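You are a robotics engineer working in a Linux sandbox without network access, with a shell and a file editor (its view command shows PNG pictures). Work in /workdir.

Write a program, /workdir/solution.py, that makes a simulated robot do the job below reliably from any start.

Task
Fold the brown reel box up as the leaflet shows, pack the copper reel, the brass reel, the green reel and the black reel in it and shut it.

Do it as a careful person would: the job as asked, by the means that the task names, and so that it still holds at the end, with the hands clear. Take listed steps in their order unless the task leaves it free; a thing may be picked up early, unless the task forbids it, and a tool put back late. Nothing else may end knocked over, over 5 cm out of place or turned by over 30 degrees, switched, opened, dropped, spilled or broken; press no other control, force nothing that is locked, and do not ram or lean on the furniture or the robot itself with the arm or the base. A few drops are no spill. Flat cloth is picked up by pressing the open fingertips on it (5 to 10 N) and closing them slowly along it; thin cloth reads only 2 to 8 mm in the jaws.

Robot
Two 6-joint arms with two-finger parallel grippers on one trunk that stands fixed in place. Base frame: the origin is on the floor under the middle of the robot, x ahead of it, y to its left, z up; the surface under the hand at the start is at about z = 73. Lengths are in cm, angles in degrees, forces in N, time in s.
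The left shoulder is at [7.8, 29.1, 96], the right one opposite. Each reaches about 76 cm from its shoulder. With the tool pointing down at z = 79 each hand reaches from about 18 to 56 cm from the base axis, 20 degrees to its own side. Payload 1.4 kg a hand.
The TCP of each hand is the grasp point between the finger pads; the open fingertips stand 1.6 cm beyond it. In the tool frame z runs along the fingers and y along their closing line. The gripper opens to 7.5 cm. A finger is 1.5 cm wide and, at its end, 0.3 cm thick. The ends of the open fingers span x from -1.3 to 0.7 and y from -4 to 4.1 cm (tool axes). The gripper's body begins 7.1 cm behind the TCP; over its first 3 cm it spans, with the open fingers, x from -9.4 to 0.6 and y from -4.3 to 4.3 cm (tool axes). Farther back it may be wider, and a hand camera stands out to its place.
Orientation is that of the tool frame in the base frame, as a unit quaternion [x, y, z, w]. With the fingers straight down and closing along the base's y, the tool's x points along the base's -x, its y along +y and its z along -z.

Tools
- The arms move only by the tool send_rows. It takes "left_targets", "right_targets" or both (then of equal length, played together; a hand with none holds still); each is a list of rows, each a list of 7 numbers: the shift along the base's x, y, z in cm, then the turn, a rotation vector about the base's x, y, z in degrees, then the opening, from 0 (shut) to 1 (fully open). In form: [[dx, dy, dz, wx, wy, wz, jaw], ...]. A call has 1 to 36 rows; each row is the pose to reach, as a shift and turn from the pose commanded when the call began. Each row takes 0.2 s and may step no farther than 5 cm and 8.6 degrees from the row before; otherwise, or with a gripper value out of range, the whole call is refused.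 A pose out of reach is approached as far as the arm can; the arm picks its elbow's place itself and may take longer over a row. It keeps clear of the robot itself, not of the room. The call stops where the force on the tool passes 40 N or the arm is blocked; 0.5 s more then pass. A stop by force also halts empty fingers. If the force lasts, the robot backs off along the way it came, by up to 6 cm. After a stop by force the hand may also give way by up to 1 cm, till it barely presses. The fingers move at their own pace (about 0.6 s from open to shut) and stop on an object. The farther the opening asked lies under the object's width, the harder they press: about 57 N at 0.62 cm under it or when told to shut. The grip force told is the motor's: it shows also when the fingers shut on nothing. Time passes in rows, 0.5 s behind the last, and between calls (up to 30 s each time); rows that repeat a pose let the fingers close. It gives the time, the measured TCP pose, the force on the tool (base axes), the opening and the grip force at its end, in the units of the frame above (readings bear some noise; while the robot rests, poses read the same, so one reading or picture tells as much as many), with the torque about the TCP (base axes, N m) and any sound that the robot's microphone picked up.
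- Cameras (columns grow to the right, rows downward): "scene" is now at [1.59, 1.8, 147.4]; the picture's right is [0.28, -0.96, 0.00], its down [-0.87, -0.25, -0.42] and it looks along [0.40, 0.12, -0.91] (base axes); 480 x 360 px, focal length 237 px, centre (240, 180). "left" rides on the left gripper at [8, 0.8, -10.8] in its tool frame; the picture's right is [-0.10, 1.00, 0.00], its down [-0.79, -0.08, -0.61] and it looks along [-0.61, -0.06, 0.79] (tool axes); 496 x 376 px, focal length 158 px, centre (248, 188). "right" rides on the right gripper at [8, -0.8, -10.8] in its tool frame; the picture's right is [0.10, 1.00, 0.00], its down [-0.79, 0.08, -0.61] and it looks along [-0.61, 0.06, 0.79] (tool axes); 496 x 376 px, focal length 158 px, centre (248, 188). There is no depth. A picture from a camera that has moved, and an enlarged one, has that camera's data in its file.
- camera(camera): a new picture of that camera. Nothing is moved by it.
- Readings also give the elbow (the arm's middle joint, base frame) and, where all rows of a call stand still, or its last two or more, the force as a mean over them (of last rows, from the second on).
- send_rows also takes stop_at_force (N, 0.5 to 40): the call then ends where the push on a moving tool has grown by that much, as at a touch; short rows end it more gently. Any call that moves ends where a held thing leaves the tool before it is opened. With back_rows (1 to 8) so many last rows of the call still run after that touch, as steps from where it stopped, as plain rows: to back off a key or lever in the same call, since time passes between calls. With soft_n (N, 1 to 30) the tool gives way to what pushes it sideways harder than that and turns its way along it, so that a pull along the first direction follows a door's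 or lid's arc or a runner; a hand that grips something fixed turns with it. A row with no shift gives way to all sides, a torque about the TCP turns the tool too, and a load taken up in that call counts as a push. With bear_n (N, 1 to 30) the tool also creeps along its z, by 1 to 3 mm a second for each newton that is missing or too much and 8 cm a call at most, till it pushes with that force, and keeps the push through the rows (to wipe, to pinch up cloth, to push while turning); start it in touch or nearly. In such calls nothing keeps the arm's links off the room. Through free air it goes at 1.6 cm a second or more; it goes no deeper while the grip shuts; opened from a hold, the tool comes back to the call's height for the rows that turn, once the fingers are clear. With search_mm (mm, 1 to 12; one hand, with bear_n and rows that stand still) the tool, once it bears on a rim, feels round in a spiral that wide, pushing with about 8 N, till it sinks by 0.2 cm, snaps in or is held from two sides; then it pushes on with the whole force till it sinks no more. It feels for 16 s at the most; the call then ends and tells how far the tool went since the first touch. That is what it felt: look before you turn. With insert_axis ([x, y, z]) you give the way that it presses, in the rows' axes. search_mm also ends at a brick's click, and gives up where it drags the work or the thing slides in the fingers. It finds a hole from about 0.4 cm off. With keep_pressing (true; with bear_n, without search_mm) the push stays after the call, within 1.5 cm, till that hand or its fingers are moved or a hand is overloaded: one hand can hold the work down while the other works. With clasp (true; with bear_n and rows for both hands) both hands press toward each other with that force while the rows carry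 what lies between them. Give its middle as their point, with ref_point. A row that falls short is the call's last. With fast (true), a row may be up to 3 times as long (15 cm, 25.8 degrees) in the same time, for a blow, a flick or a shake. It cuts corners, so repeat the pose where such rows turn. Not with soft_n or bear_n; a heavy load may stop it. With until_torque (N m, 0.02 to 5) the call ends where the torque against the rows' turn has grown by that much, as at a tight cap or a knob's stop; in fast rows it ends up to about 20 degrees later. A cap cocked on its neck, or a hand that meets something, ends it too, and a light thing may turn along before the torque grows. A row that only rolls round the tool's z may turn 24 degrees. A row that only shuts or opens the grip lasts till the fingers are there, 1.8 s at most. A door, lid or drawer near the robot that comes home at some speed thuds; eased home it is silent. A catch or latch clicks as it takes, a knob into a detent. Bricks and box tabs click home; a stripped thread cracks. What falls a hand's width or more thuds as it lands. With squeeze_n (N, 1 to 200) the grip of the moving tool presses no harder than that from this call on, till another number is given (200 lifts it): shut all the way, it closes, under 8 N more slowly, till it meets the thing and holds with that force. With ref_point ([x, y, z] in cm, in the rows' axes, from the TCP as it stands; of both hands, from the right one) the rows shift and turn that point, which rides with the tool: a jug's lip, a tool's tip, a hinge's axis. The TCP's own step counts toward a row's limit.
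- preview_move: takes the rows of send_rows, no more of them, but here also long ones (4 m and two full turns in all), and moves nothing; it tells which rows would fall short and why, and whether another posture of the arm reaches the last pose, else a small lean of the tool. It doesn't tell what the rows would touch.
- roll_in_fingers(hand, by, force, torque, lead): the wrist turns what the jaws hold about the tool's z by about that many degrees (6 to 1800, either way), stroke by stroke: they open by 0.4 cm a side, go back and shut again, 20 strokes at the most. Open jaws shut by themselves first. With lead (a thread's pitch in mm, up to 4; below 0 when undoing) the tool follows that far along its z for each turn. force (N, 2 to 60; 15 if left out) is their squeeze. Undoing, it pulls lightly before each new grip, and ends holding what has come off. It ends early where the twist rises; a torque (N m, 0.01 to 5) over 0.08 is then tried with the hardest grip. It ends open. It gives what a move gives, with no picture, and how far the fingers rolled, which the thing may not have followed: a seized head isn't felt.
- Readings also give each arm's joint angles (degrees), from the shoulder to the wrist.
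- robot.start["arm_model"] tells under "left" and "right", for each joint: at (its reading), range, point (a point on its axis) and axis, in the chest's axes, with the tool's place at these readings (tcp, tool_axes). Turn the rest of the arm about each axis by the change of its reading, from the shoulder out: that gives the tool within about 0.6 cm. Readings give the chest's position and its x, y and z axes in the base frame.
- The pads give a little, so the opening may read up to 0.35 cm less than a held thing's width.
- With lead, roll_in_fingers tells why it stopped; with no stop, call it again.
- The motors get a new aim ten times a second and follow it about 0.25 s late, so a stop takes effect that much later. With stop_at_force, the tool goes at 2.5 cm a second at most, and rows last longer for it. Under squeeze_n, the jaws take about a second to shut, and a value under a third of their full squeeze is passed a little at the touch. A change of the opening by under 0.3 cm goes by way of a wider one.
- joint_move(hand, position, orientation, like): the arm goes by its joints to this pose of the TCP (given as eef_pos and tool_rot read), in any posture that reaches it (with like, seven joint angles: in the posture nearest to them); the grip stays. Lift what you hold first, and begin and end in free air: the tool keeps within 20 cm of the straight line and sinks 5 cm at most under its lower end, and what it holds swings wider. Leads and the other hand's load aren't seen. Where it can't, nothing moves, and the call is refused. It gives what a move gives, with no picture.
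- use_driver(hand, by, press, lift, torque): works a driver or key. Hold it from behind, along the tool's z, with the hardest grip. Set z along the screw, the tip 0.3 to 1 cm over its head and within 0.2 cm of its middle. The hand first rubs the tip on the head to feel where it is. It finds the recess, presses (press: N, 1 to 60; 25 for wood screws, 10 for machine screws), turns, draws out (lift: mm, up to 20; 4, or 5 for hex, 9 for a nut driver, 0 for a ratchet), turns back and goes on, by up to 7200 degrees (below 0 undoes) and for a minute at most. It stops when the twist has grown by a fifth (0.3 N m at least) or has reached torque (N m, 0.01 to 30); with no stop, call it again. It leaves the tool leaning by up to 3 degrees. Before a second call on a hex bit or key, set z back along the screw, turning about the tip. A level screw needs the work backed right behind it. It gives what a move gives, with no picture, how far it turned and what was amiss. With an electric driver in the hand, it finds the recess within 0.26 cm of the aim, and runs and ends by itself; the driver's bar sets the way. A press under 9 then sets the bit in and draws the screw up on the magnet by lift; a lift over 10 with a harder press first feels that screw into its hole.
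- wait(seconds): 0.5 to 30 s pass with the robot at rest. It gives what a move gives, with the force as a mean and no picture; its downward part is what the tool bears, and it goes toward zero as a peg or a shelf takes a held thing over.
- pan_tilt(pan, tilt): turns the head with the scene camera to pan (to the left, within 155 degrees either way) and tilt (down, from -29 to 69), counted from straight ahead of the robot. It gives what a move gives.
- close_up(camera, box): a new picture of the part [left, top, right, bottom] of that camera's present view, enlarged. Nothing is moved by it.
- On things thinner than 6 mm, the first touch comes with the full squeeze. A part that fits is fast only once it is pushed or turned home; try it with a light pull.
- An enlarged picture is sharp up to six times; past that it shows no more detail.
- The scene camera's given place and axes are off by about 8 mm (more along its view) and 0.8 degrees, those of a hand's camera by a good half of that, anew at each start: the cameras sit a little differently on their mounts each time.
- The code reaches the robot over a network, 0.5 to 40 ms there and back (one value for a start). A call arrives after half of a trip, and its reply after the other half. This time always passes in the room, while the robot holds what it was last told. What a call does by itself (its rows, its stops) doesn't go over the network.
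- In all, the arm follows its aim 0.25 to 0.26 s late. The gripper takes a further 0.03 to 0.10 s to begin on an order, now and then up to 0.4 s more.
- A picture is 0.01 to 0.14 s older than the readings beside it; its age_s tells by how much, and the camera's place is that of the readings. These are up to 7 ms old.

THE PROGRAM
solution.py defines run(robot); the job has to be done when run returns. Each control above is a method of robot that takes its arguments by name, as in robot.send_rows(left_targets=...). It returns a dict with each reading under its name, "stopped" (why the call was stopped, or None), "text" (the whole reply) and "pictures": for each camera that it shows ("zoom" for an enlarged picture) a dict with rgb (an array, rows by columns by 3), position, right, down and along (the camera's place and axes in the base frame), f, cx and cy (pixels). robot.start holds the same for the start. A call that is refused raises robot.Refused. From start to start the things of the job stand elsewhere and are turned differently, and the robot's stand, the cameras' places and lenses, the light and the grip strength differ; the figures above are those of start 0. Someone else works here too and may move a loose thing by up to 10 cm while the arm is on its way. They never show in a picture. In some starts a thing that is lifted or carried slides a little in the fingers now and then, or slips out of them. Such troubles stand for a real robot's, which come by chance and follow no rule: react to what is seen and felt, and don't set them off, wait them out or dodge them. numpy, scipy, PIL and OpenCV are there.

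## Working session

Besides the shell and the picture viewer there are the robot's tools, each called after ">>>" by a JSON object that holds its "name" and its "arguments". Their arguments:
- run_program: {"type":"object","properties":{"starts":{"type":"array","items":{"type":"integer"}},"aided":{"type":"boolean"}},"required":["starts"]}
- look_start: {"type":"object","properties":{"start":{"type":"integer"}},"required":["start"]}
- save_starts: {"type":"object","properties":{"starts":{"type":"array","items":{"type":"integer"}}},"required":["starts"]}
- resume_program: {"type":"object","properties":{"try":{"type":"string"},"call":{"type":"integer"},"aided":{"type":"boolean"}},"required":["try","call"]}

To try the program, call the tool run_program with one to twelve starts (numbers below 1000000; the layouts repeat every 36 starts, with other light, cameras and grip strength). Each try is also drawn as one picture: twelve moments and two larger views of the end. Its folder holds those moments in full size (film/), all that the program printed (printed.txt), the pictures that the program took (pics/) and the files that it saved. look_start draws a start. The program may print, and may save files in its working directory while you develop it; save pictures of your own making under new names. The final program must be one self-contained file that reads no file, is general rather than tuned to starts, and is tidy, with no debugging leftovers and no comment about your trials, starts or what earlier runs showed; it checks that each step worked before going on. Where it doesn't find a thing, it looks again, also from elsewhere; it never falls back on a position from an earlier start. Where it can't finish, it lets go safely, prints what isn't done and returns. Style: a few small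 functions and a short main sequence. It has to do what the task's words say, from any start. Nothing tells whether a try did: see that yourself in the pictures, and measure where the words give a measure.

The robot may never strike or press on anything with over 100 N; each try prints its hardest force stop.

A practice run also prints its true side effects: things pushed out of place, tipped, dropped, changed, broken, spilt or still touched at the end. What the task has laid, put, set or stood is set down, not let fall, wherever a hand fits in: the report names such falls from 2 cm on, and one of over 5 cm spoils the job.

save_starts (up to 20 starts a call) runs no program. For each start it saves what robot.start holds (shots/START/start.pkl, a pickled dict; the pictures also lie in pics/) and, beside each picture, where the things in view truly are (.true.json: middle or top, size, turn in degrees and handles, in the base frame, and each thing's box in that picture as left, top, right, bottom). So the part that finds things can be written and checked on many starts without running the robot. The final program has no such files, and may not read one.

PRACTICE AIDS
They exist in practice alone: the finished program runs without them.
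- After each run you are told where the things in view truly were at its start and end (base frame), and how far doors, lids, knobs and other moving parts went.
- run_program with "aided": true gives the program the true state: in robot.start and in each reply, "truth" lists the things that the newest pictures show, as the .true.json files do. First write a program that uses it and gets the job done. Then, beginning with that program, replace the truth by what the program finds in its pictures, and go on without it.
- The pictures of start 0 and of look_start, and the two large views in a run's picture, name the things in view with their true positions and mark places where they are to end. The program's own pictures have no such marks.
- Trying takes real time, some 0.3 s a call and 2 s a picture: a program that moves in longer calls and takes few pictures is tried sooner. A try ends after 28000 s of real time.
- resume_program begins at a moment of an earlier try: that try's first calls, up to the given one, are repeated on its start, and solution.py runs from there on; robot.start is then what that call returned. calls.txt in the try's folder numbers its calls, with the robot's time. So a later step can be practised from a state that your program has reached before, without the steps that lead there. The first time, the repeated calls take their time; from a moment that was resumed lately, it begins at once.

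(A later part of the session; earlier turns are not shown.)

>>> {"name": "run_program", "arguments": {"starts": [5], "aided": true}}

```text
start 5: the program ran to its end; ended at 0 s after 8 calls; force stops 0; side effects: none; picture: runs/003_start5/film.png
truly, at the start (base frame, cm): brown reel box middle [41.9, -16.9, 73.1], turned -102.0 degrees; copper reel middle [39.0, -39.4, 74.0], turned 65.0 degrees; brown reel box inside top [42.1, -17.0, 73.3], turned -102.0 degrees; brass reel middle [40.5, 11.3, 74.0], turned -147.0 degrees; green reel middle [55.1, -35.7, 74.0], turned -66.0 degrees; black reel middle [65.2, 13.7, 74.0], turned -25.0 degrees; wire guide middle [38.5, -72.5, 74.8], turned -90.0 degrees; clamp bar middle [31.5, -77.0, 73.6], turned 0.0 degrees; wire guide middle [38.5, -78.0, 74.8], turned -90.0 degrees; steel thumb nut middle [31.5, -85.5, 73.7], turned -90.0 degrees; axle pin middle [39.4, -84.5, 76.3], turned -90.0 degrees; axle pin middle [43.2, -84.5, 76.3], turned -90.0 degrees; slide block middle [53.0, -48.5, 73.8], turned 0.0 degrees; axle pin middle [47.0, -84.5, 76.3], turned -90.0 degrees; pin rack middle [47.0, -84.5, 74.3], turned -90.0 degrees; brown reel box right front ear middle [30.4, -26.5, 73.1], turned to -0.0 degrees (shut 90.0, open 0.0)
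truly, at the end (base frame, cm): brown reel box middle [41.9, -16.9, 73.1], turned -102.0 degrees; copper reel middle [39.0, -39.4, 74.0], turned 65.0 degrees; brown reel box inside top [42.1, -17.0, 73.3], turned -102.0 degrees; brass reel middle [40.5, 11.3, 74.0], turned -147.0 degrees; green reel middle [55.1, -35.7, 74.0], turned -66.0 degrees; black reel middle [65.2, 13.7, 74.0], turned -25.0 degrees; wire guide middle [38.5, -72.5, 74.8], turned -90.0 degrees; clamp bar middle [31.5, -77.0, 73.6], turned 0.0 degrees; wire guide middle [38.5, -78.0, 74.8], turned -90.0 degrees; steel thumb nut middle [31.5, -85.5, 73.7], turned -90.0 degrees; axle pin middle [39.4, -84.5, 76.3], turned -90.0 degrees; axle pin middle [43.2, -84.5, 76.3], turned -90.0 degrees; slide block middle [53.0, -48.5, 73.8], turned 0.0 degrees; axle pin middle [47.0, -84.5, 76.3], turned -90.0 degrees; pin rack middle [47.0, -84.5, 74.3], turned -90.0 degrees; brown reel box right front ear middle [30.4, -26.5, 73.1], turned to -0.0 degrees (shut 90.0, open 0.0)
truly, parts that move: brown reel box right front ear turns from 90 (shut) to 0 (open) degrees: -0 at the start, -0 to -0 on the way, -0 at the end
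['Refused', 'start']
[{"name": "brown reel box", "centre": [41.9, -16.9, 73.1], "size": [18.3, 13.3, 0.3], "yaw": -102.0, "tilt": 0, "foot_top_z": [73.0, 73.3]}, {"name": "copper reel", "centre": [39.0, -39.4, 74.0], "size": [4.8, 4.8, 2.0], "yaw": 65.0, "tilt": 0, "foot_top_z": [73.0, 75.0]}, {"name": "brown reel box inside", "top": [42.1, -17.0, 73.3], "size": [15.6, 9.6], "yaw": -102.0}, {"name": "brass reel", "centre": [40.5, 11.3, 74.0], "size": [4.8, 4.8, 2.0], "yaw": -147.0, "tilt": 0, "foot_top_z": [73.0, 75.0]}, {"name": "green reel", "centre": [55.1, -35.7, 74.0], "size": [4.8, 4.8, 2.0], "yaw": -66.0, "tilt": 0, "foot_top_z": [73.0, 75.0]}, {"name": "black reel", "centre": [65.2, 13.7, 74.0], "size": [4.8, 4.8, 2.0], "yaw": -25.0, "tilt": 0, "foot_top_z": [73.0, 75.0]}, {"name": "wire guide", "centre": [38.5, -72.5, 74.8], "size": [1.0, 1.6, 3.6], "yaw": -90.0, "tilt": 0, "foot_top_z": [73.0, 76.6]}, {"name": "clamp bar", "centre": [31.5, -77.0, 73.6], "size": [2.2, 5.0, 1.2], "yaw": 0.0, "tilt": 0, "foot_top_z": [73.0, 74.2]}, {"name": "wire guide", "centre": [38.5, -78.0, 74.8], "size": [1.0, 1.6, 3.6], "yaw": -90.0, "tilt": 0, "foot_top_z": [73.0, 76.6]}, {"name": "steel thumb nut", "centre": [31.5, -85.5, 73.7], "size": [3.0, 3.0, 1.5], "yaw": -90.0, "tilt": 0, "foot_top_z": [73.0, 74.5]}, {"name": "axle pin", "centre": [39.4, -84.5, 76.3], "size": [1.0, 1.0, 4.2], "yaw": -90.0, "tilt": 0, "foot_top_z": [74.2, 78.4]}, {"name": "axle pin", "centre": [43.2, -84.5, 76.3], "size": [1.0, 1.0, 4.2], "yaw": -90.0, "tilt": 0, "foot_top_z": [74.2, 78.4]}, {"name": "slide block", "centre": [53.0, -48.5, 73.8], "size": [9.0, 4.4, 1.6], "yaw": 0.0, "tilt": 0, "foot_top_z": [73.0, 74.6]}, {"name": "axle pin", "centre": [47.0, -84.5, 76.3], "size": [1.0, 1.0, 4.2], "yaw":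 -90.0, "tilt": 0, "foot_top_z": [74.2, 78.4]}, {"name": "pin rack", "centre": [47.0, -84.5, 74.3], "size": [4.8, 20.0, 2.6], "yaw": -90.0, "tilt": 0, "foot_top_z": [73.0, 75.6]}, {"name": "brown reel box right front ear", "centre": [30.4, -26.5, 73.1], "handles": [[28.3, -25.6, 73.1]], "moves": "turns", "axis": [0.21, 0.98, 0.0], "pivot": [33.3, -27.1, 73.1], "now": -0.0, "shut_open": [90.0, 0.0]}]
3.00 times; it has an f, cx and cy of its own
dict_keys(['stopped', 'text', '3.00 times; it has an f, cx and cy of its own', 'truth', 'pictures'])
```

```bash
cd /workdir && ls -R runs/003_start5; cat runs/003_start5/calls.txt; python3 -c "
import cv2,glob,numpy as np
fs=sorted(glob.glob('runs/003_start5/pics/*zoom*.png'));print(fs)
ims=[cv2.imread(f) for f in fs];print([i.shape for i in ims])
ims=[cv2.resize(i,(960,720),interpolation=cv2.INTER_CUBIC) for i in ims]
cv2.imwrite('pics/leaf.png',np.vstack([np.hstack(ims[1:3]),np.hstack(ims[3:5])]))
cv2.imwrite('pics/blank.png',np.vstack([np.hstack([ims[0],ims[5]]),np.hstack(ims[6:8])]))
"
```

```text
runs/003_start5:
calls.txt
film
film.png
pics
printed.txt
solution.py

runs/003_start5/film:
00_0s.png
01_0s.png
02_0s.png
03_0s.png
04_0s.png
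05_0s.png
06_0s.png
07_0s.png
08_0s.png
09_0s.png
10_0s.png
11_0s.png

runs/003_start5/pics:
000_left.json
000_left.png
000_right.json
000_right.png
000_scene.json
000_scene.png
001_zoom.json
001_zoom.png
002_zoom.json
002_zoom.png
003_zoom.json
003_zoom.png
004_zoom.json
004_zoom.png
005_zoom.json
005_zoom.png
006_zoom.json
006_zoom.png
007_zoom.json
007_zoom.png
008_zoom.json
008_zoom.png
1 0.0 s close_up
2 0.0 s close_up
3 0.1 s close_up
4 0.1 s close_up
5 0.1 s close_up
6 0.1 s close_up
7 0.1 s close_up
8 0.1 s close_up
['runs/003_start5/pics/001_zoom.png', 'runs/003_start5/pics/002_zoom.png', 'runs/003_start5/pics/003_zoom.png', 'runs/003_start5/pics/004_zoom.png', 'runs/003_start5/pics/005_zoom.png', 'runs/003_start5/pics/006_zoom.png', 'runs/003_start5/pics/007_zoom.png', 'runs/003_start5/pics/008_zoom.png']
[(360, 480, 3), (360, 480, 3), (360, 480, 3), (360, 480, 3), (360, 480, 3), (360, 480, 3), (360, 480, 3), (360, 480, 3)]
```

View /workdir/pics/leaf.png

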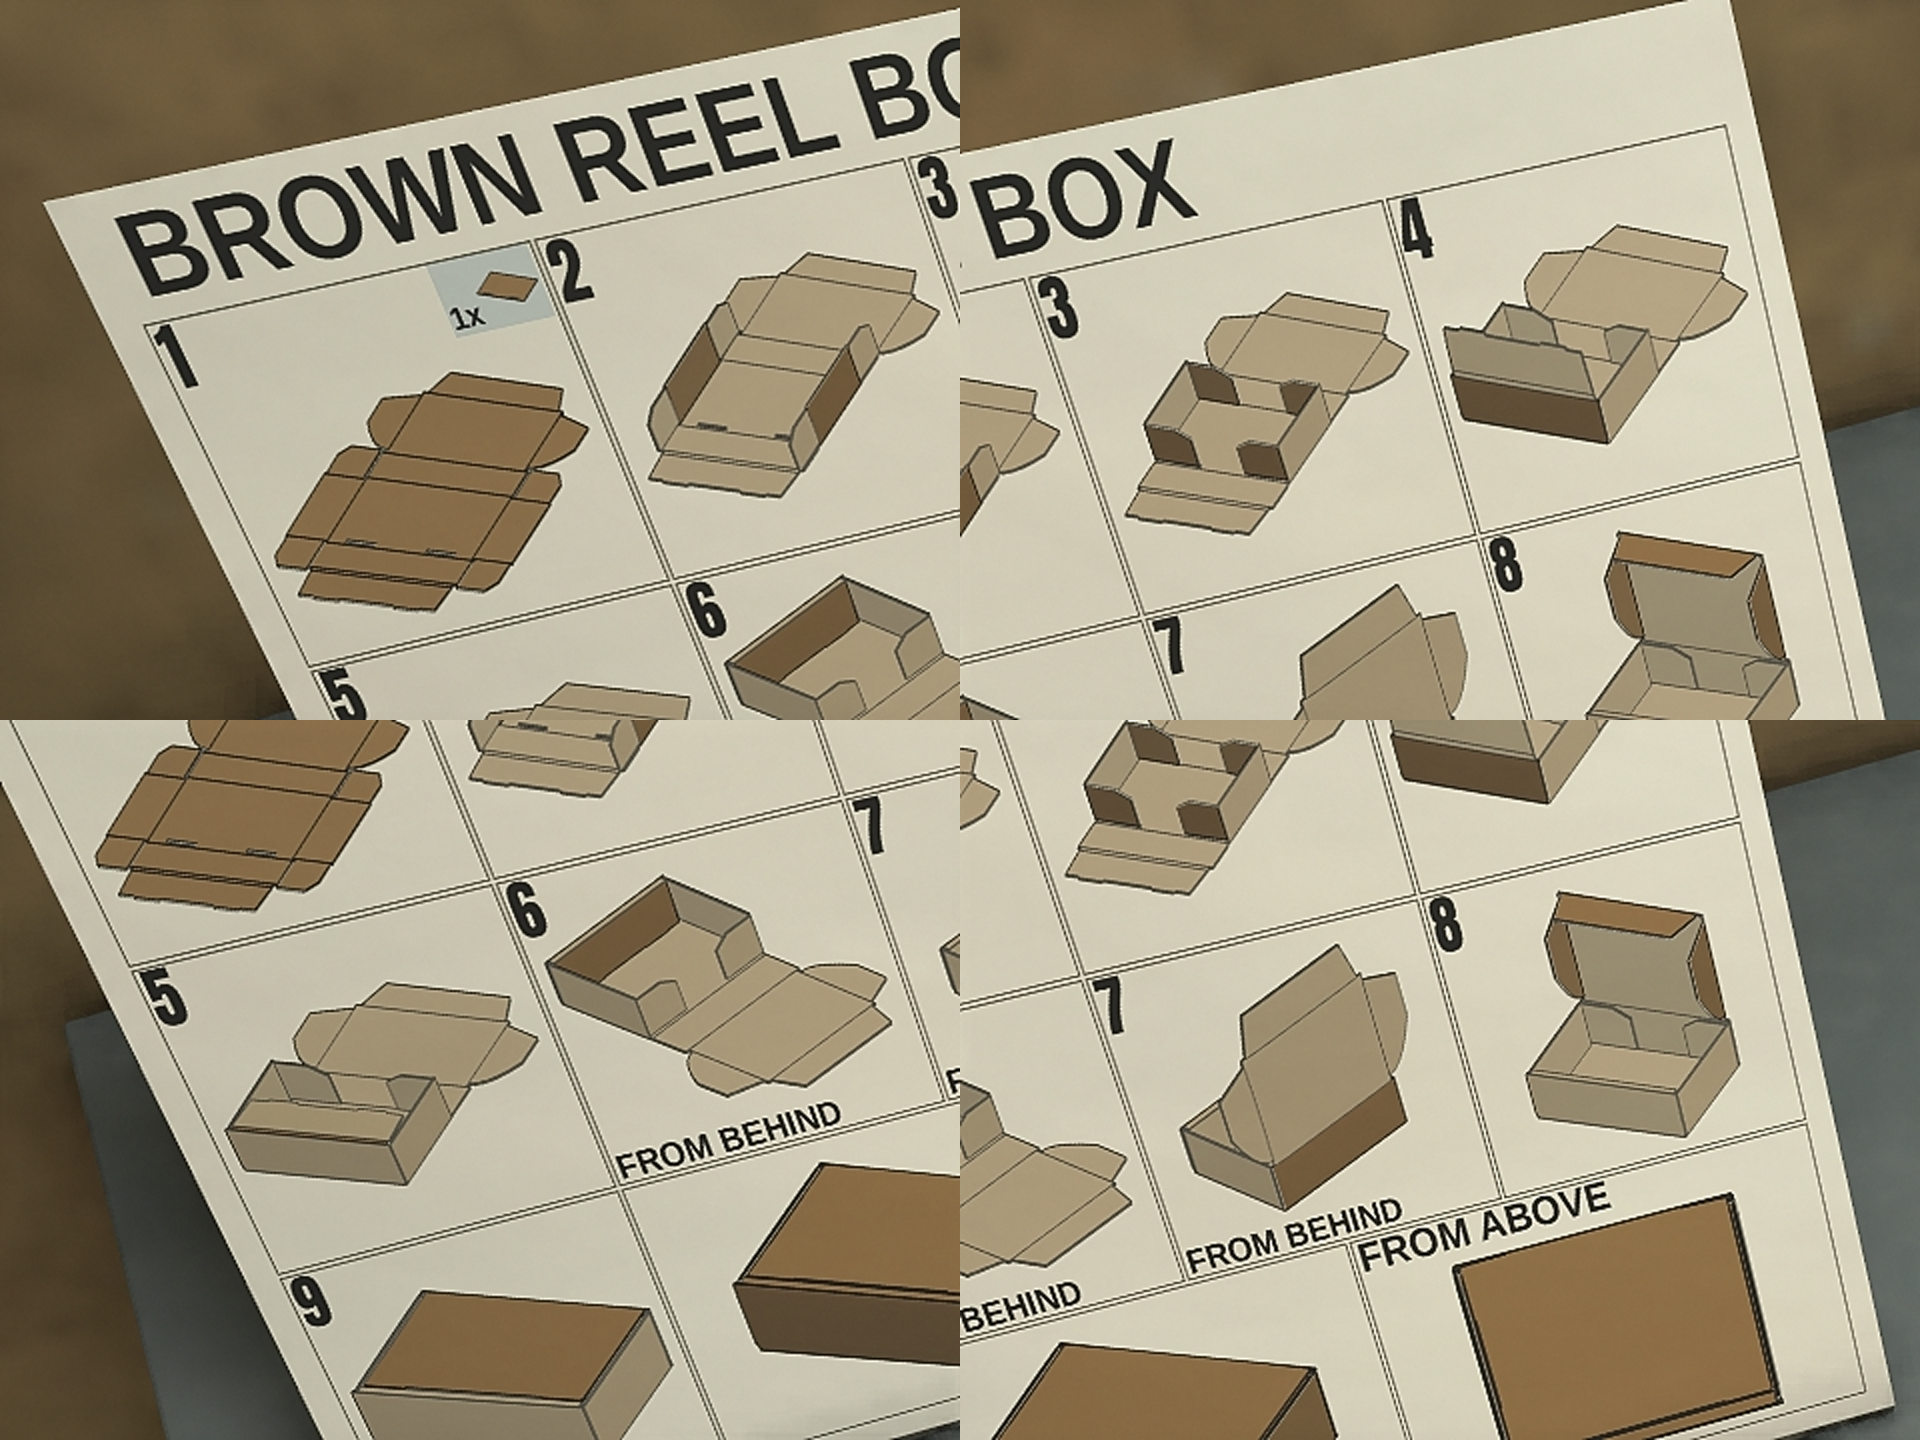

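View /workdir/pics/blank.png

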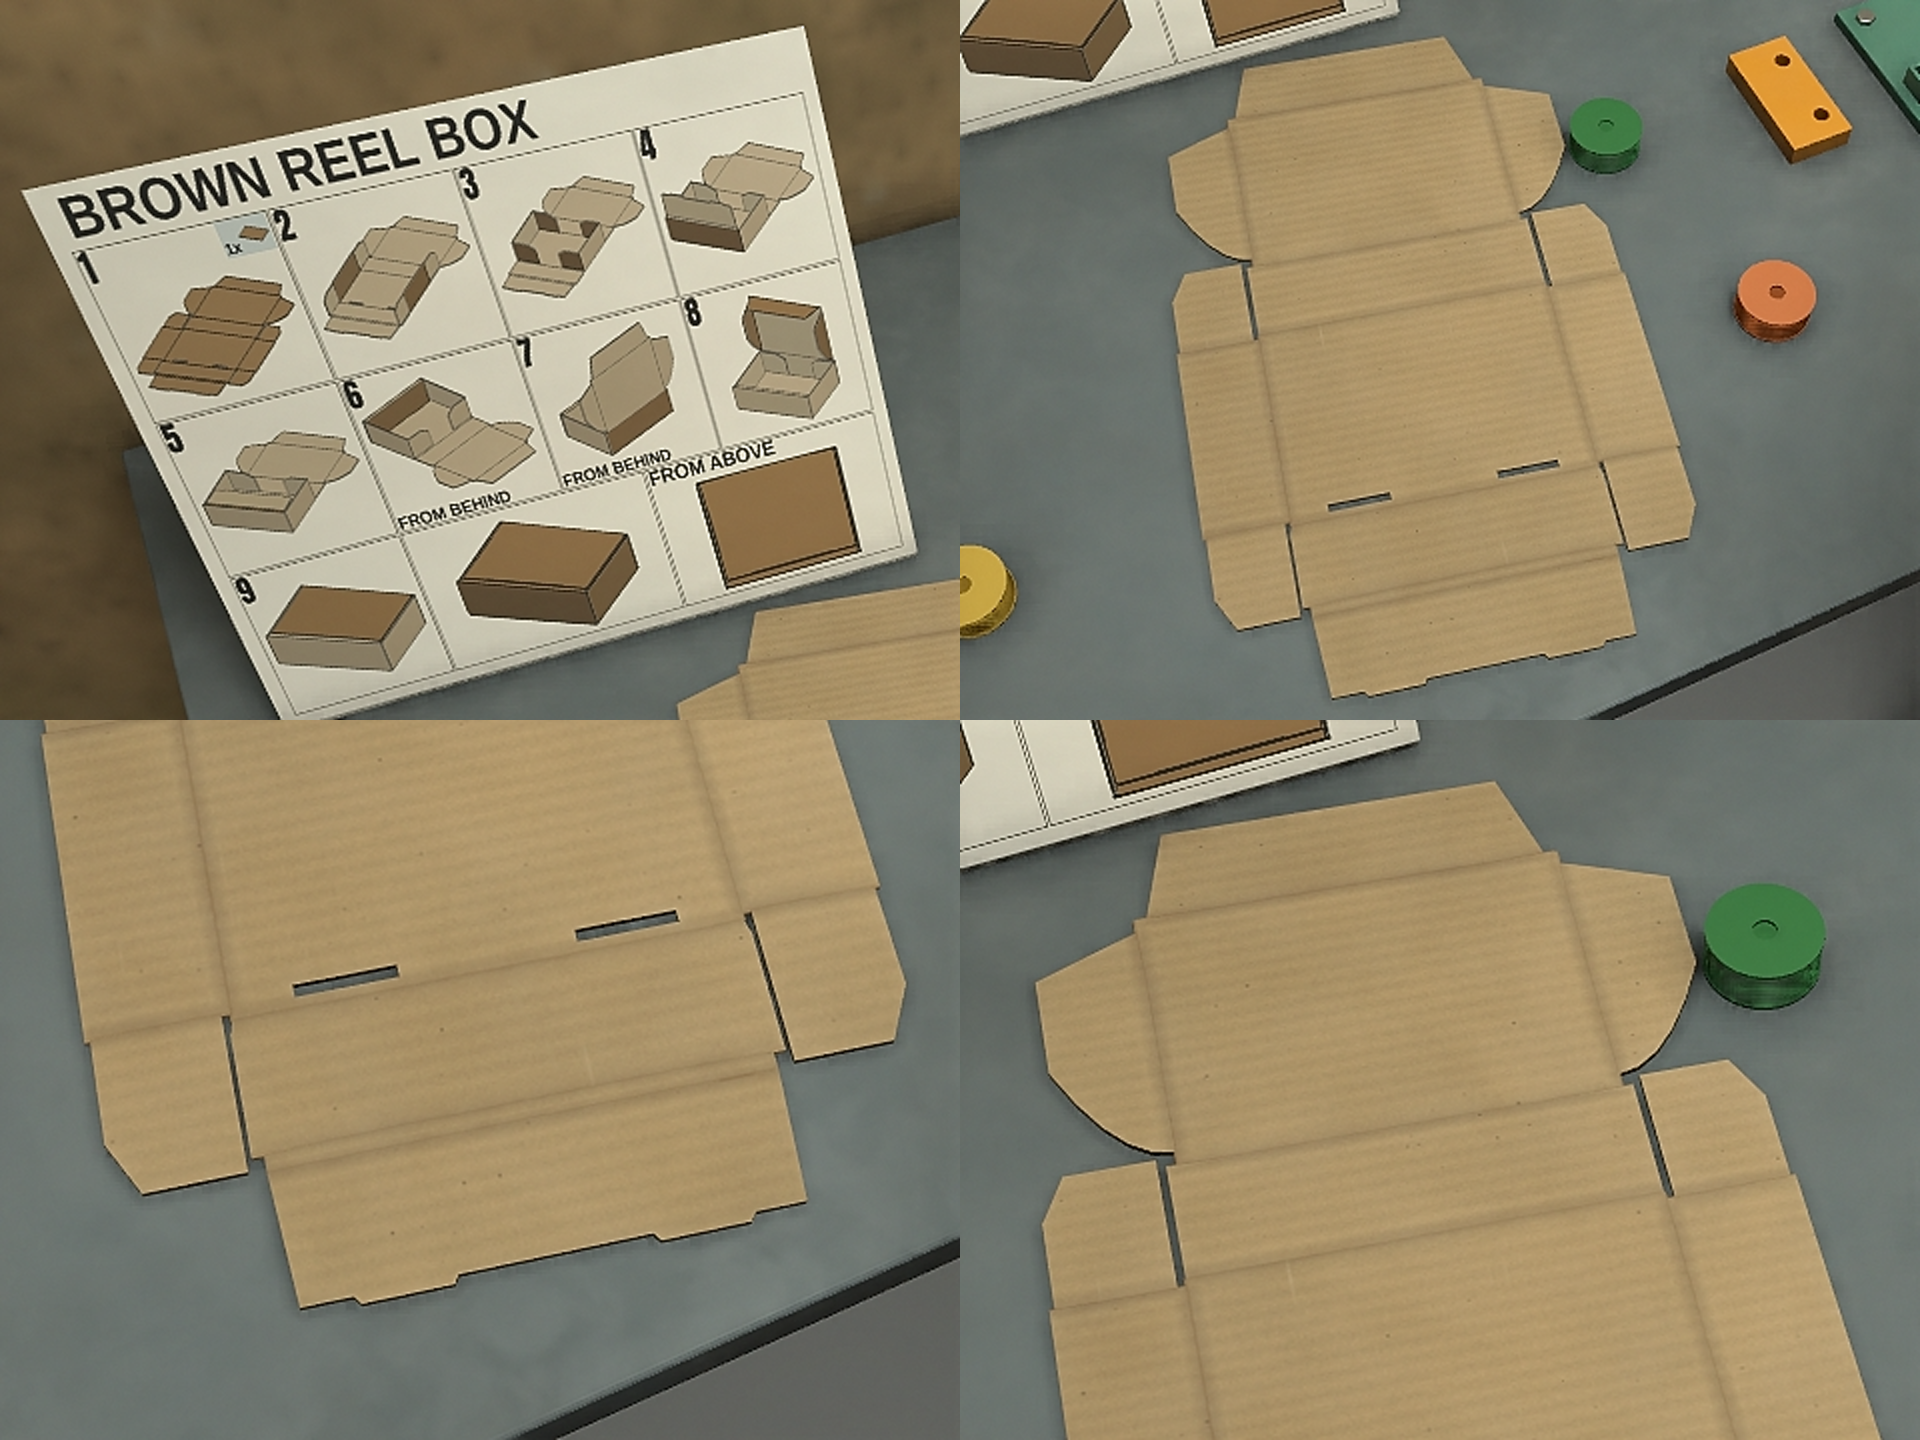

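```bash
cd /workdir && cat > tools/geom.py <<'EOF'
import json,pickle,numpy as np,collections
acc=collections.defaultdict(lambda: collections.defaultdict(list))
for s in range(36):
    th={}
    for c in ['scene','left','right']:
        for t in json.load(open(f'shots/{s}/pics/000_{c}.true.json'))['things']:
            th[t['name']]=t
    b=th['brown reel box']; c=np.array(b['centre']); c[2]=73; a=np.radians(b['yaw']+90)
    R=np.array([[np.cos(a),-np.sin(a),0],[np.sin(a),np.cos(a),0],[0,0,1]])
    for n,t in th.items():
        if n.startswith('brown reel box '):
            for k in ['centre','pivot','top']:
                if k in t: acc[n][k].append(R.T@(np.array(t[k])-c))
            if 'axis' in t: acc[n]['axis'].append(R.T@np.array(t['axis'])); acc[n]['so'].append(t['shut_open']+[t['now']])
            if 'handles' in t: acc[n]['h'].append(R.T@(np.array(t['handles'][0])-c))
for n,d in acc.items():
    print(n[15:],{k:np.round(np.mean(v,0),2).tolist() for k,v in d.items()},len(list(d.values())[0]))
for s in range(36):
    d=pickle.load(open(f'shots/{s}/start.pkl','rb'))
    print(s,d['left_eef_pos'],d['right_eef_pos'],d['pictures']['scene']['position'],d['pictures']['scene']['f'],d['pictures']['left']['f'],d['arm_model']['left']['point'][0],d['arm_model']['right']['point'][0])
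EOF
python3 tools/geom.py
```

```text
inside {'top': [0.17, 0.0, 0.3]} 36
right side {'centre': [-0.02, -11.72, 0.1], 'pivot': [-0.01, -9.15, 0.1], 'axis': [-1.0, -0.0, 0.0], 'so': [90.0, 0.0, 0.0]} 31
right front ear {'centre': [-9.26, -11.7, 0.1], 'pivot': [-6.33, -11.78, 0.1], 'axis': [-0.0, 1.0, 0.0], 'so': [90.0, 0.0, 0.0], 'h': [-11.54, -11.28, 0.1]} 33
right back ear {'centre': [9.17, -11.7, 0.1], 'pivot': [6.3, -11.77, 0.1], 'axis': [0.0, -1.0, 0.0], 'so': [90.0, 0.0, 0.0], 'h': [11.36, -11.26, 0.1]} 25
front wall {'centre': [-9.24, 0.0, 0.1], 'pivot': [-6.67, -0.0, 0.1], 'axis': [0.0, 1.0, 0.0], 'so': [90.0, 0.0, 0.0]} 32
left front ear {'centre': [-9.25, 11.7, 0.1], 'pivot': [-6.33, 11.78, 0.1], 'axis': [-0.0, 1.0, 0.0], 'so': [90.0, 0.0, 0.0], 'h': [-11.52, 10.69, 0.1]} 31
wall top {'centre': [-12.12, 0.01, 0.1], 'pivot': [-11.78, 0.01, 0.1], 'axis': [-0.0, 1.0, 0.0], 'so': [90.0, 0.0, 0.0]} 31
inner wall {'centre': [-14.97, -0.0, 0.1], 'pivot': [-12.45, -0.0, 0.1], 'axis': [-0.0, 1.0, 0.0], 'so': [90.0, 0.0, 0.0], 'h': [-16.68, -0.0, 0.1]} 30
left side {'centre': [-0.01, 11.71, 0.1], 'pivot': [-0.0, 9.15, 0.1], 'axis': [1.0, -0.0, 0.0], 'so': [90.0, 0.0, 0.0]} 32
back wall {'centre': [9.22, 0.0, 0.1], 'pivot': [6.64, 0.0, 0.1], 'axis': [0.0, -1.0, 0.0], 'so': [90.0, 0.0, 0.0]} 29
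right lid wing {'centre': [18.22, -10.6, 0.11], 'pivot': [17.92, -8.7, 0.11], 'axis': [-1.0, 0.0, 0.0], 'so': [90.0, 0.0, 0.0], 'h': [19.43, -12.21, 0.1]} 11
left back ear {'centre': [9.16, 11.69, 0.1], 'pivot': [6.32, 11.77, 0.1], 'axis': [-0.0, -1.0, 0.0], 'so': [90.0, 0.0, 0.0], 'h': [11.37, 10.67, 0.1]} 23
left lid wing {'centre': [18.25, 10.57, 0.1], 'pivot': [17.94, 8.7, 0.1], 'axis': [1.0, -0.0, 0.0], 'so': [90.0, 0.0, 0.0], 'h': [19.46, 12.18, 0.1]} 10
lid {'centre': [17.92, 0.03, 0.1], 'pivot': [11.76, 0.05, 0.1], 'axis': [-0.0, -1.0, 0.0], 'so': [90.0, 0.0, 0.0]} 4
lid flap {'centre': [26.13, 0.14, 0.1], 'pivot': [24.01, 0.12, 0.1], 'axis': [0.0, -1.0, 0.0], 'so': [90.0, 0.0, 0.0], 'h': [27.52, 0.12, 0.1]} 1
0 [29.34, 15.8, 98.72] [32.23, -8.2, 94.16] [  1.59   1.8  147.4 ] 237.0 157.8 [6.0, 30.0, -4.09] [6.0, -30.0, -4.09]
1 [31.71, 10.66, 94.25] [31.46, -23.7, 98.3] [  2.21  -0.91 147.75] 209.7 157.8 [6.0, 30.0, -4.09] [6.0, -30.0, -4.09]
2 [27.41, 1.44, 97.87] [30.65, -28.86, 94.16] [  1.34   0.65 147.04] 180.1 157.8 [6.0, 30.0, -4.09] [6.0, -30.0, -4.09]
3 [32.6, 6.77, 94.32] [28.28, -17.68, 100.37] [  2.68  -1.55 148.31] 186.8 157.8 [6.0, 30.0, -4.09] [6.0, -30.0, -4.09]
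4 [27.37, 18.97, 101.64] [32.61, -6.66, 94.16] [  2.     0.71 147.55] 206.8 157.8 [6.0, 30.0, -4.09] [6.0, -30.0, -4.09]
5 [29.94, 39.5, 96.92] [25.07, -59.33, 94.32] [  1.64  -2.86 147.74] 244.9 157.8 [6.0, 30.0, -4.09] [6.0, -30.0, -4.09]
6 [29.05, 16.72, 99.11] [28.24, -43.33, 96.39] [  1.97   0.39 147.51] 181.9 157.8 [6.0, 30.0, -4.09] [6.0, -30.0, -4.09]
7 [34.48, 18.99, 96.33] [36.96, -13.85, 94.18] [  2.12   0.57 147.65] 249.4 157.8 [6.0, 30.0, -4.09] [6.0, -30.0, -4.09]
8 [26.54, 7.33, 100.82] [24.45, -48.35, 98.08] [  2.76  -1.52 148.38] 208.8 157.8 [6.0, 30.0, -4.09] [6.0, -30.0, -4.09]
9 [36.44, 15.43, 94.17] [31.59, -10.79, 97.8] [  2.62  -0.47 148.1 ] 215.2 157.8 [6.0, 30.0, -4.09] [6.0, -30.0, -4.09]
10 [37.31, 45.94, 94.3] [33.89, -25.31, 94.19] [3.1800e+00 1.3000e-01 1.4866e+02] 221.0 157.8 [6.0, 30.0, -4.09] [6.0, -30.0, -4.09]
11 [32.57, 8.49, 94.19] [29.42, -15.71, 99.86] [  2.97  -1.32 148.55] 187.8 157.8 [6.0, 30.0, -4.09] [6.0, -30.0, -4.09]
12 [33.8, 20.35, 94.21] [31.53, -10.55, 94.27] [  2.62   0.46 148.09] 192.7 157.8 [6.0, 30.0, -4.09] [6.0, -30.0, -4.09]
13 [26.88, 4.46, 94.28] [32.09, -23.05, 96.41] [  1.49  -2.53 147.52] 212.2 157.8 [6.0, 30.0, -4.09] [6.0, -30.0, -4.09]
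14 [30.49, 13.49, 100.04] [31.35, -11.62, 94.24] [  1.88   1.05 147.5 ] 191.4 157.8 [6.0, 30.0, -4.09] [6.0, -30.0, -4.09]
15 [36.74, 26.85, 96.52] [32.68, -7.48, 94.24] [  1.21   2.01 147.17] 241.1 157.8 [6.0, 30.0, -4.09] [6.0, -30.0, -4.09]
16 [35.77, 48.39, 94.45] [33.65, -20.36, 97.52] [  2.47  -2.17 148.25] 201.4 157.8 [6.0, 30.0, -4.09] [6.0, -30.0, -4.09]
17 [35.28, 18.17, 94.26] [35.26, -17.87, 94.2] [  3.28   0.25 148.78] 207.8 157.8 [6.0, 30.0, -4.09] [6.0, -30.0, -4.09]
18 [29.7, 41.27, 97.62] [31.58, -23.75, 97.24] [  2.54  -2.95 148.6 ] 218.4 157.8 [6.0, 30.0, -4.09] [6.0, -30.0, -4.09]
19 [28.82, 17.08, 101.36] [36.59, -14.78, 94.18] [  3.39  -0.58 148.95] 208.9 157.8 [6.0, 30.0, -4.09] [6.0, -30.0, -4.09]
20 [27.02, 3.48, 94.27] [34.64, -28.0, 98.66] [  1.5   -1.85 147.35] 241.9 157.8 [6.0, 30.0, -4.09] [6.0, -30.0, -4.09]
21 [32.52, 7.04, 94.31] [32.87, -21.9, 94.13] [  2.14  -0.71 147.68] 192.7 157.8 [6.0, 30.0, -4.09] [6.0, -30.0, -4.09]
22 [36.28, 15.92, 94.26] [33.95, -19.96, 94.02] [  2.62  -0.85 148.12] 243.7 157.8 [6.0, 30.0, -4.09] [6.0, -30.0, -4.09]
23 [31.51, 9.45, 94.16] [30.41, -13.71, 96.43] [  2.4   -0.27 147.87] 192.0 157.8 [6.0, 30.0, -4.09] [6.0, -30.0, -4.09]
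24 [28.39, 43.13, 98.6] [23.73, -49.2, 97.51] [  3.85  -1.23 149.64] 184.7 157.8 [6.0, 30.0, -4.09] [6.0, -30.0, -4.09]
25 [25.79, 8.55, 101.04] [34.64, -18.86, 94.15] [  1.9   -1.49 147.58] 238.2 157.8 [6.0, 30.0, -4.09] [6.0, -30.0, -4.09]
26 [32.22, 8.58, 94.29] [33.69, -20.52, 94.14] [  2.01  -0.79 147.58] 195.3 157.8 [6.0, 30.0, -4.09] [6.0, -30.0, -4.09]
27 [35.59, 17.25, 94.15] [31.47, -10.85, 94.18] [  2.08  -0.43 147.6 ] 243.7 157.8 [6.0, 30.0, -4.09] [6.0, -30.0, -4.09]
28 [26.75, 6.08, 99.34] [29.91, -14.59, 100.9] [  2.08  -0.61 147.61] 190.0 157.8 [6.0, 30.0, -4.09] [6.0, -30.0, -4.09]
29 [27.49, 0.43, 94.34] [31.3, -24.05, 100.62] [  1.99  -1.03 147.58] 206.9 157.8 [6.0, 30.0, -4.09] [6.0, -30.0, -4.09]
30 [36.12, 16.28, 94.26] [30.55, -13.52, 98.06] [  1.96  -0.24 147.48] 240.4 157.8 [6.0, 30.0, -4.09] [6.0, -30.0, -4.09]
31 [34.34, 18.98, 96.81] [31.86, -9.76, 94.22] [  1.99   0.21 147.51] 215.9 157.8 [6.0, 30.0, -4.09] [6.0, -30.0, -4.09]
32 [27.34, 2.19, 94.3] [35.2, -27.08, 94.17] [  1.43  -2.1  147.35] 220.1 157.8 [6.0, 30.0, -4.09] [6.0, -30.0, -4.09]
33 [31.46, 23.68, 100.7] [28.9, -41.89, 98.75] [  2.05   1.75 147.76] 241.5 157.8 [6.0, 30.0, -4.09] [6.0, -30.0, -4.09]
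34 [36.0, 16.25, 94.19] [36.86, -14.32, 94.21] [  2.38  -0.89 147.91] 243.5 157.8 [6.0, 30.0, -4.09] [6.0, -30.0, -4.09]
35 [31.68, 10.89, 97.88] [34.49, -19.06, 94.13] [  2.55  -0.2  148.01] 247.2 157.8 [6.0, 30.0, -4.09] [6.0, -30.0, -4.09]
```

View /workdir/runs/003_start5/film.png

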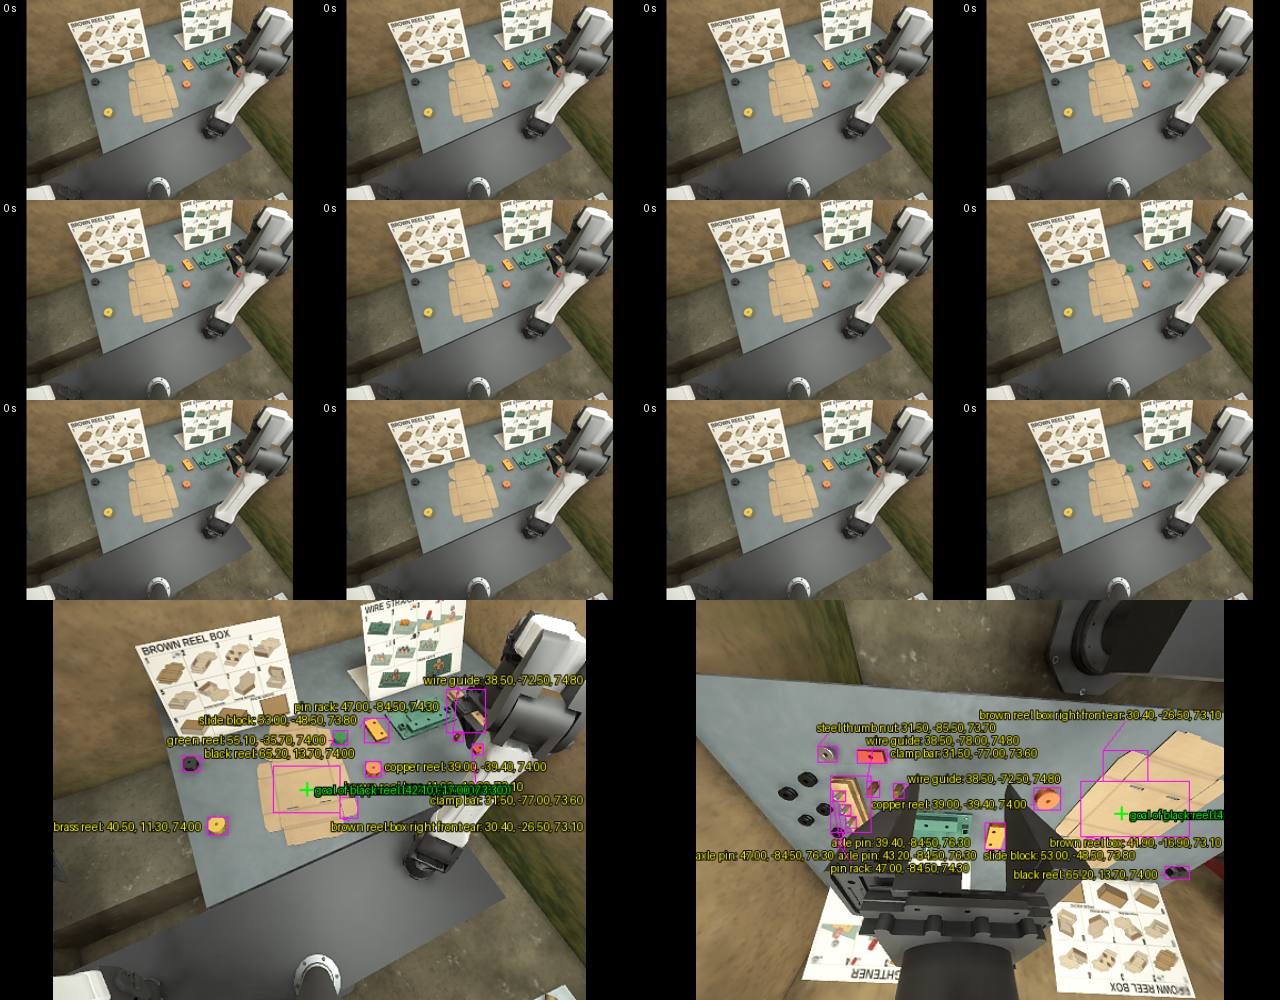

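```bash
cd /workdir
cat > solution.py <<'EOF'
import json, pickle
import numpy as np
from scipy.spatial.transform import Rotation as Rot
def frame(z,y):
    z=np.array(z,float);z/=np.linalg.norm(z);y=np.array(y,float);y-=z*(y@z);y/=np.linalg.norm(y)
    return np.column_stack([np.cross(y,z),y,z])
def proj(p,P):
    d=np.array(P)-p['position'];return np.array([p['cx']+p['f']*(d@p['right'])/(d@p['along']),p['cy']+p['f']*(d@p['down'])/(d@p['along'])])
def zoom(robot,cam,pic,P,w):
    c=proj(pic,P);h=w*.75
    return robot.close_up(camera=cam,box=[int(c[0]-w/2),int(c[1]-h/2),int(c[0]+w/2),int(c[1]+h/2)])
def run(robot):
    r=robot.send_rows(right_targets=[[0,0,2,0,0,0,1],[0,0,4,0,0,0,1]]);print(r['text']);print(list(r.keys()),list(r['pictures']))
    r=robot.preview_move(right_targets=[[0,0,2,0,0,0,1],[70,0,4,0,0,0,1]]);print(r['text'])
    r=robot.pan_tilt(pan=0,tilt=55);print(r['text'],list(r['pictures']))
    pic=robot.camera(camera='scene')['pictures']['scene']
    robot.joint_move(hand='left',position=[30,45,100],orientation=[0,1,0,0])
    P=np.array([35,3,100.]);v=P-pic['position'];v/=np.linalg.norm(v)
    out=[]
    for y in [np.cross([0,1,0],v),v,-np.cross([0,1,0],v),-v]:
        R=frame([0,1,0],y)
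        try: r=robot.joint_move(hand='right',position=P.tolist(),orientation=Rot.from_matrix(R).as_quat().tolist())
        except robot.Refused as e: print('refused',e);continue
        print(r['text'])
        for jaw in [1,0]:
            r=robot.send_rows(right_targets=[[0,0,0,0,0,0,jaw]]*2)
            z=zoom(robot,'scene',pic,P+[0,-7,0],130)['pictures']['zoom'];z2=zoom(robot,'scene',pic,P+[0,-3,0],64)['pictures']['zoom']
            out.append((r['right_eef_pos'],r['right_tool_rot'],z,z2))
    pickle.dump(out,open('grip.pkl','wb'))
EOF
```

```text
(no output)
```

>>> {"name": "run_program", "arguments": {"starts": [5], "aided": true}}

```text
start 5: the program ran to its end; ended at 11 s after 21 calls; force stops 0; side effects: none; picture: runs/004_start5/film.png
truly, at the start (base frame, cm): brown reel box middle [41.9, -16.9, 73.1], turned -102.0 degrees; copper reel middle [39.0, -39.4, 74.0], turned 65.0 degrees; brown reel box inside top [42.1, -17.0, 73.3], turned -102.0 degrees; brass reel middle [40.5, 11.3, 74.0], turned -147.0 degrees; green reel middle [55.1, -35.7, 74.0], turned -66.0 degrees; black reel middle [65.2, 13.7, 74.0], turned -25.0 degrees; wire guide middle [38.5, -72.5, 74.8], turned -90.0 degrees; clamp bar middle [31.5, -77.0, 73.6], turned 0.0 degrees; wire guide middle [38.5, -78.0, 74.8], turned -90.0 degrees; steel thumb nut middle [31.5, -85.5, 73.7], turned -90.0 degrees; axle pin middle [39.4, -84.5, 76.3], turned -90.0 degrees; axle pin middle [43.2, -84.5, 76.3], turned -90.0 degrees; slide block middle [53.0, -48.5, 73.8], turned 0.0 degrees; axle pin middle [47.0, -84.5, 76.3], turned -90.0 degrees; pin rack middle [47.0, -84.5, 74.3], turned -90.0 degrees; brown reel box right front ear middle [30.4, -26.5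, 73.1], turned to -0.0 degrees (shut 90.0, open 0.0)
truly, at the end (base frame, cm): brown reel box middle [41.9, -16.9, 73.1], turned -102.0 degrees; copper reel middle [39.0, -39.4, 74.0], turned 65.0 degrees; brown reel box inside top [42.1, -17.0, 73.3], turned -102.0 degrees; brass reel middle [40.5, 11.3, 74.0], turned -147.0 degrees; green reel middle [55.1, -35.7, 74.0], turned -66.0 degrees; black reel middle [65.2, 13.7, 74.0], turned -25.0 degrees; brown reel box left front ear middle [35.3, -3.6, 73.1], turned to -0.0 degrees (shut 90.0, open 0.0); brown reel box left side middle [44.3, -5.5, 73.1], turned to 0.0 degrees (shut 90.0, open 0.0); brown reel box wall top middle [30.0, -14.4, 73.1], turned to -0.0 degrees (shut 90.0, open 0.0); brown reel box front wall middle [32.9, -15.0, 73.1], turned to -0.0 degrees (shut 90.0, open 0.0); brown reel box inner wall middle [27.3, -13.8, 73.1], turned to -0.0 degrees (shut 90.0, open 0.0); brown reel box left back ear middle [53.3, -7.4, 73.1], turned to 0.0 degrees (shut 90.0, open 0.0); brown reel box back wall middle [50.9, -18.8, 73.1], turned to -0.0 degrees (shut 90.0, open 0.0); brown reel box right front ear middle [30.4, -26.5, 73.1], turned to -0.0 degrees (shut 90.0, open 0.0); brown reel box left lid wing middle [61.9, -10.3, 73.1], turned to 0.0 degrees (shut 90.0, open 0.0); brown reel box right side middle [39.5, -28.4, 73.1], turned to 0.0 degrees (shut 90.0, open 0.0)
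truly, parts that move: brown reel box right front ear turns from 90 (shut) to 0 (open) degrees: -0 at the start, -0 to -0 on the way, -0 at the end; brown reel box left front ear turns from 90 (shut) to 0 (open) degrees: -0 at the start, -0 to -0 on the way, -0 at the end; brown reel box left side turns from 90 (shut) to 0 (open) degrees: 0 at the start, 0 to 0 on the way, 0 at the end; brown reel box wall top turns from 90 (shut) to 0 (open) degrees: -0 at the start, -0 to -0 on the way, -0 at the end; brown reel box front wall turns from 90 (shut) to 0 (open) degrees: -0 at the start, -0 to -0 on the way, -0 at the end; brown reel box inner wall turns from 90 (shut) to 0 (open) degrees: -0 at the start, -0 to -0 on the way, -0 at the end; brown reel box left back ear turns from 90 (shut) to 0 (open) degrees: 0 at the start, 0 to 0 on the way, 0 at the end; brown reel box back wall turns from 90 (shut) to 0 (open) degrees: -0 at the start, -0 to -0 on the way, -0 at the end
est position', 'chest axes', 'head pan, tilt', 'truth', 'pictures'] []
right hand would fall short: row 2 (row 2: joint 4 at its end (1 is at the shoulder); short by 66.1 cm and 0.0 degrees; no clear posture reaches the last pose from here)
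time_s: 2.2
left_eef_pos: [29.94, 39.49, 96.92]
left_tool_rot: [-0.002, 1.0, 0.005, -0.007]
left_force: [0.3, -0.1, -0.1]
left_torque: [-0.04, 0.0, 0.02]
left_gripper_width: 7.5
left_finger_force: 0.1
left_joint angles: [-18.1, 6.4, 0.0, 100.4, 73.8, 90.8, -18.0]
left_elbow: [10.57, 31.45, 121.96]
right_eef_pos: [25.07, -59.32, 98.18]
right_tool_rot: [0.003, 1.0, -0.006, 0.004]
right_force: [-0.2, 1.8, -1.6]
right_torque: [0.0, 0.0, -0.01]
right_gripper_width: 7.55
right_finger_force: 0.0
right_joint angles: [-51.3, 22.4, 0.0, 77.2, 79.6, 90.0, -51.1]
right_elbow: [13.46, -39.18, 120.13]
chest position: [0.0, 0.0, 96.0]
chest axes: [[1.0, 0.0, 0.0], [0.0, 1.0, 0.0], [0.0, 0.0, 1.0]]
head pan, tilt: [0.0, 55.1] []
time_s: 4.8
left_eef_pos: [29.93, 44.96, 99.98]
left_tool_rot: [-0.003, 1.0, 0.005, 0.001]
left_force: [-2.2, -1.8, -0.8]
left_torque: [0.04, -0.06, 0.03]
left_gripper_width: 7.5
left_finger_force: 0.0
left_joint angles: [-27.6, 10.4, 0.0, 88.8, 80.5, 90.5, -27.3]
left_elbow: [11.83, 33.27, 121.81]
right_eef_pos: [35.24, 2.93, 100.58]
right_tool_rot: [-0.619, 0.336, 0.333, 0.627]
right_force: [0.1, 0.2, 1.6]
right_torque: [-0.01, 0.07, -0.04]
right_gripper_width: 7.55
right_finger_force: 0.0
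right_joint angles: [31.4, 9.3, 0.0, 140.2, -60.4, 32.0, -32.7]
right_elbow: [11.25, -26.8, 122.24]
chest position: [0.0, 0.0, 96.0]
chest axes: [[1.0, 0.0, 0.0], [0.0, 1.0, 0.0], [0.0, 0.0, 1.0]]
head pan, tilt: [0.0, 55.1]
refused it found no way there; nothing moved
refused it found no way there; nothing moved
time_s: 8.4
left_eef_pos: [29.95, 44.94, 99.97]
left_tool_rot: [-0.003, 1.0, 0.005, 0.001]
left_force: [-1.8, -1.3, -0.8]
left_torque: [0.03, 0.0, 0.01]
left_gripper_width: 7.5
left_finger_force: 0.0
left_joint angles: [-27.6, 10.4, 0.0, 88.7, 80.5, 90.5, -27.3]
left_elbow: [11.83, 33.27, 121.81]
right_eef_pos: [34.69, 3.03, 100.08]
right_tool_rot: [-0.203, 0.677, 0.677, 0.205]
right_force: [-2.3, -0.2, 0.7]
right_torque: [-0.02, -0.03, -0.05]
right_gripper_width: 0.0
right_finger_force: 45.8
right_joint angles: [26.9, 20.8, 0.0, 129.2, -60.1, 27.1, 56.5]
right_elbow: [16.16, -24.84, 120.75]
chest position: [0.0, 0.0, 96.0]
chest axes: [[1.0, 0.0, 0.0], [0.0, 1.0, 0.0], [0.0, 0.0, 1.0]]
head pan, tilt: [0.0, 55.1]
```

```bash
cd /workdir && head -24 runs/004_start5/printed.txt | cut -c1-500; ls runs/004_start5; python3 -c "
import pickle,cv2,numpy as np
from scipy.spatial.transform import Rotation as Rot
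o=pickle.load(open('runs/004_start5/grip.pkl','rb'))
def proj(p,P):
    d=np.array(P)-p['position'];return np.array([p['cx']+p['f']*(d@p['right'])/(d@p['along']),p['cy']+p['f']*(d@p['down'])/(d@p['along'])])
rows=[]
for pos,q,z,z2 in o[:3]:
    R=Rot.from_quat(q).as_matrix();row=[]
    for p in (z,z2):
        im=cv2.resize(p['rgb'][:,:,::-1],(800,600),interpolation=cv2.INTER_CUBIC);s=800/p['rgb'].shape[1]
        im=(255*(im/255.)**.6).astype(np.uint8)
        for k in range(-14,3):
            c=proj(p,pos+R@[0,0,k])*s;cv2.circle(im,tuple(c.astype(int)),2,(0,0,255) if k else (0,255,0),-1)
        row.append(im)
    rows.append(np.hstack(row))
cv2.imwrite('pics/grip.png',np.vstack(rows))
"
```

```text
time_s: 0.9
left_eef_pos: [29.94, 39.49, 96.92]
left_tool_rot: [-0.002, 1.0, 0.005, -0.007]
left_force: [-0.1, -0.3, -0.1]
left_torque: [0.02, 0.01, -0.05]
left_gripper_width: 7.5
left_finger_force: 0.0
left_joint angles: [-18.1, 6.4, 0.0, 100.4, 73.8, 90.8, -18.0]
left_elbow: [10.57, 31.45, 121.96]
right_eef_pos: [25.06, -59.29, 98.16]
right_tool_rot: [0.003, 1.0, -0.005, 0.003]
right_force: [-1.1, 1.0, -0.9]
right_torque: [-0.04, 0.02, 0.0]
right_gripper_width: 7.55
right_finger_force: 0.0
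right_joint angles: [-51.3, 22.4, 0.0, 77.2, 79.6, 90.0, -51.0]
right_elbow: [13.68, -39.51, 120.09]
right joints allow a turn about the tool's z of: [180.0, -60.0]
chest position: [0.0, 0.0, 96.0]
chest axes: [[1.0, 0.0, 0.0], [0.0, 1.0, 0.0], [0.0, 0.0, 1.0]]
head pan, tilt: [-24.7, 62.5]
['stopped', 'text', 'time_s', 'left_eef_pos', 'left_tool_rot', 'left_force', 'left_torque', 'left_gripper_width', 'left_finger_force', 'left_joint angles', 'left_elbow', 'right_eef_pos', 'right_tool_rot', 'right_force', 'right_torque', 'right_gripper_width', 'right_finger_force', 'right_joint angles', 'right_elbow', "right joints allow a turn about the tool's z of", 'chest position', 'chest axes', 'head pan, tilt', 'truth', 'pictures'] []
right hand would fall short: row 2 (row 2: joint 4 at its end (1 is at the shoulder); short by 66.1 cm and 0.0 degrees; no clear posture reaches the last pose from here)
time_s: 2.2
calls.txt
film
film.png
grip.pkl
pics
printed.txt
solution.py
```

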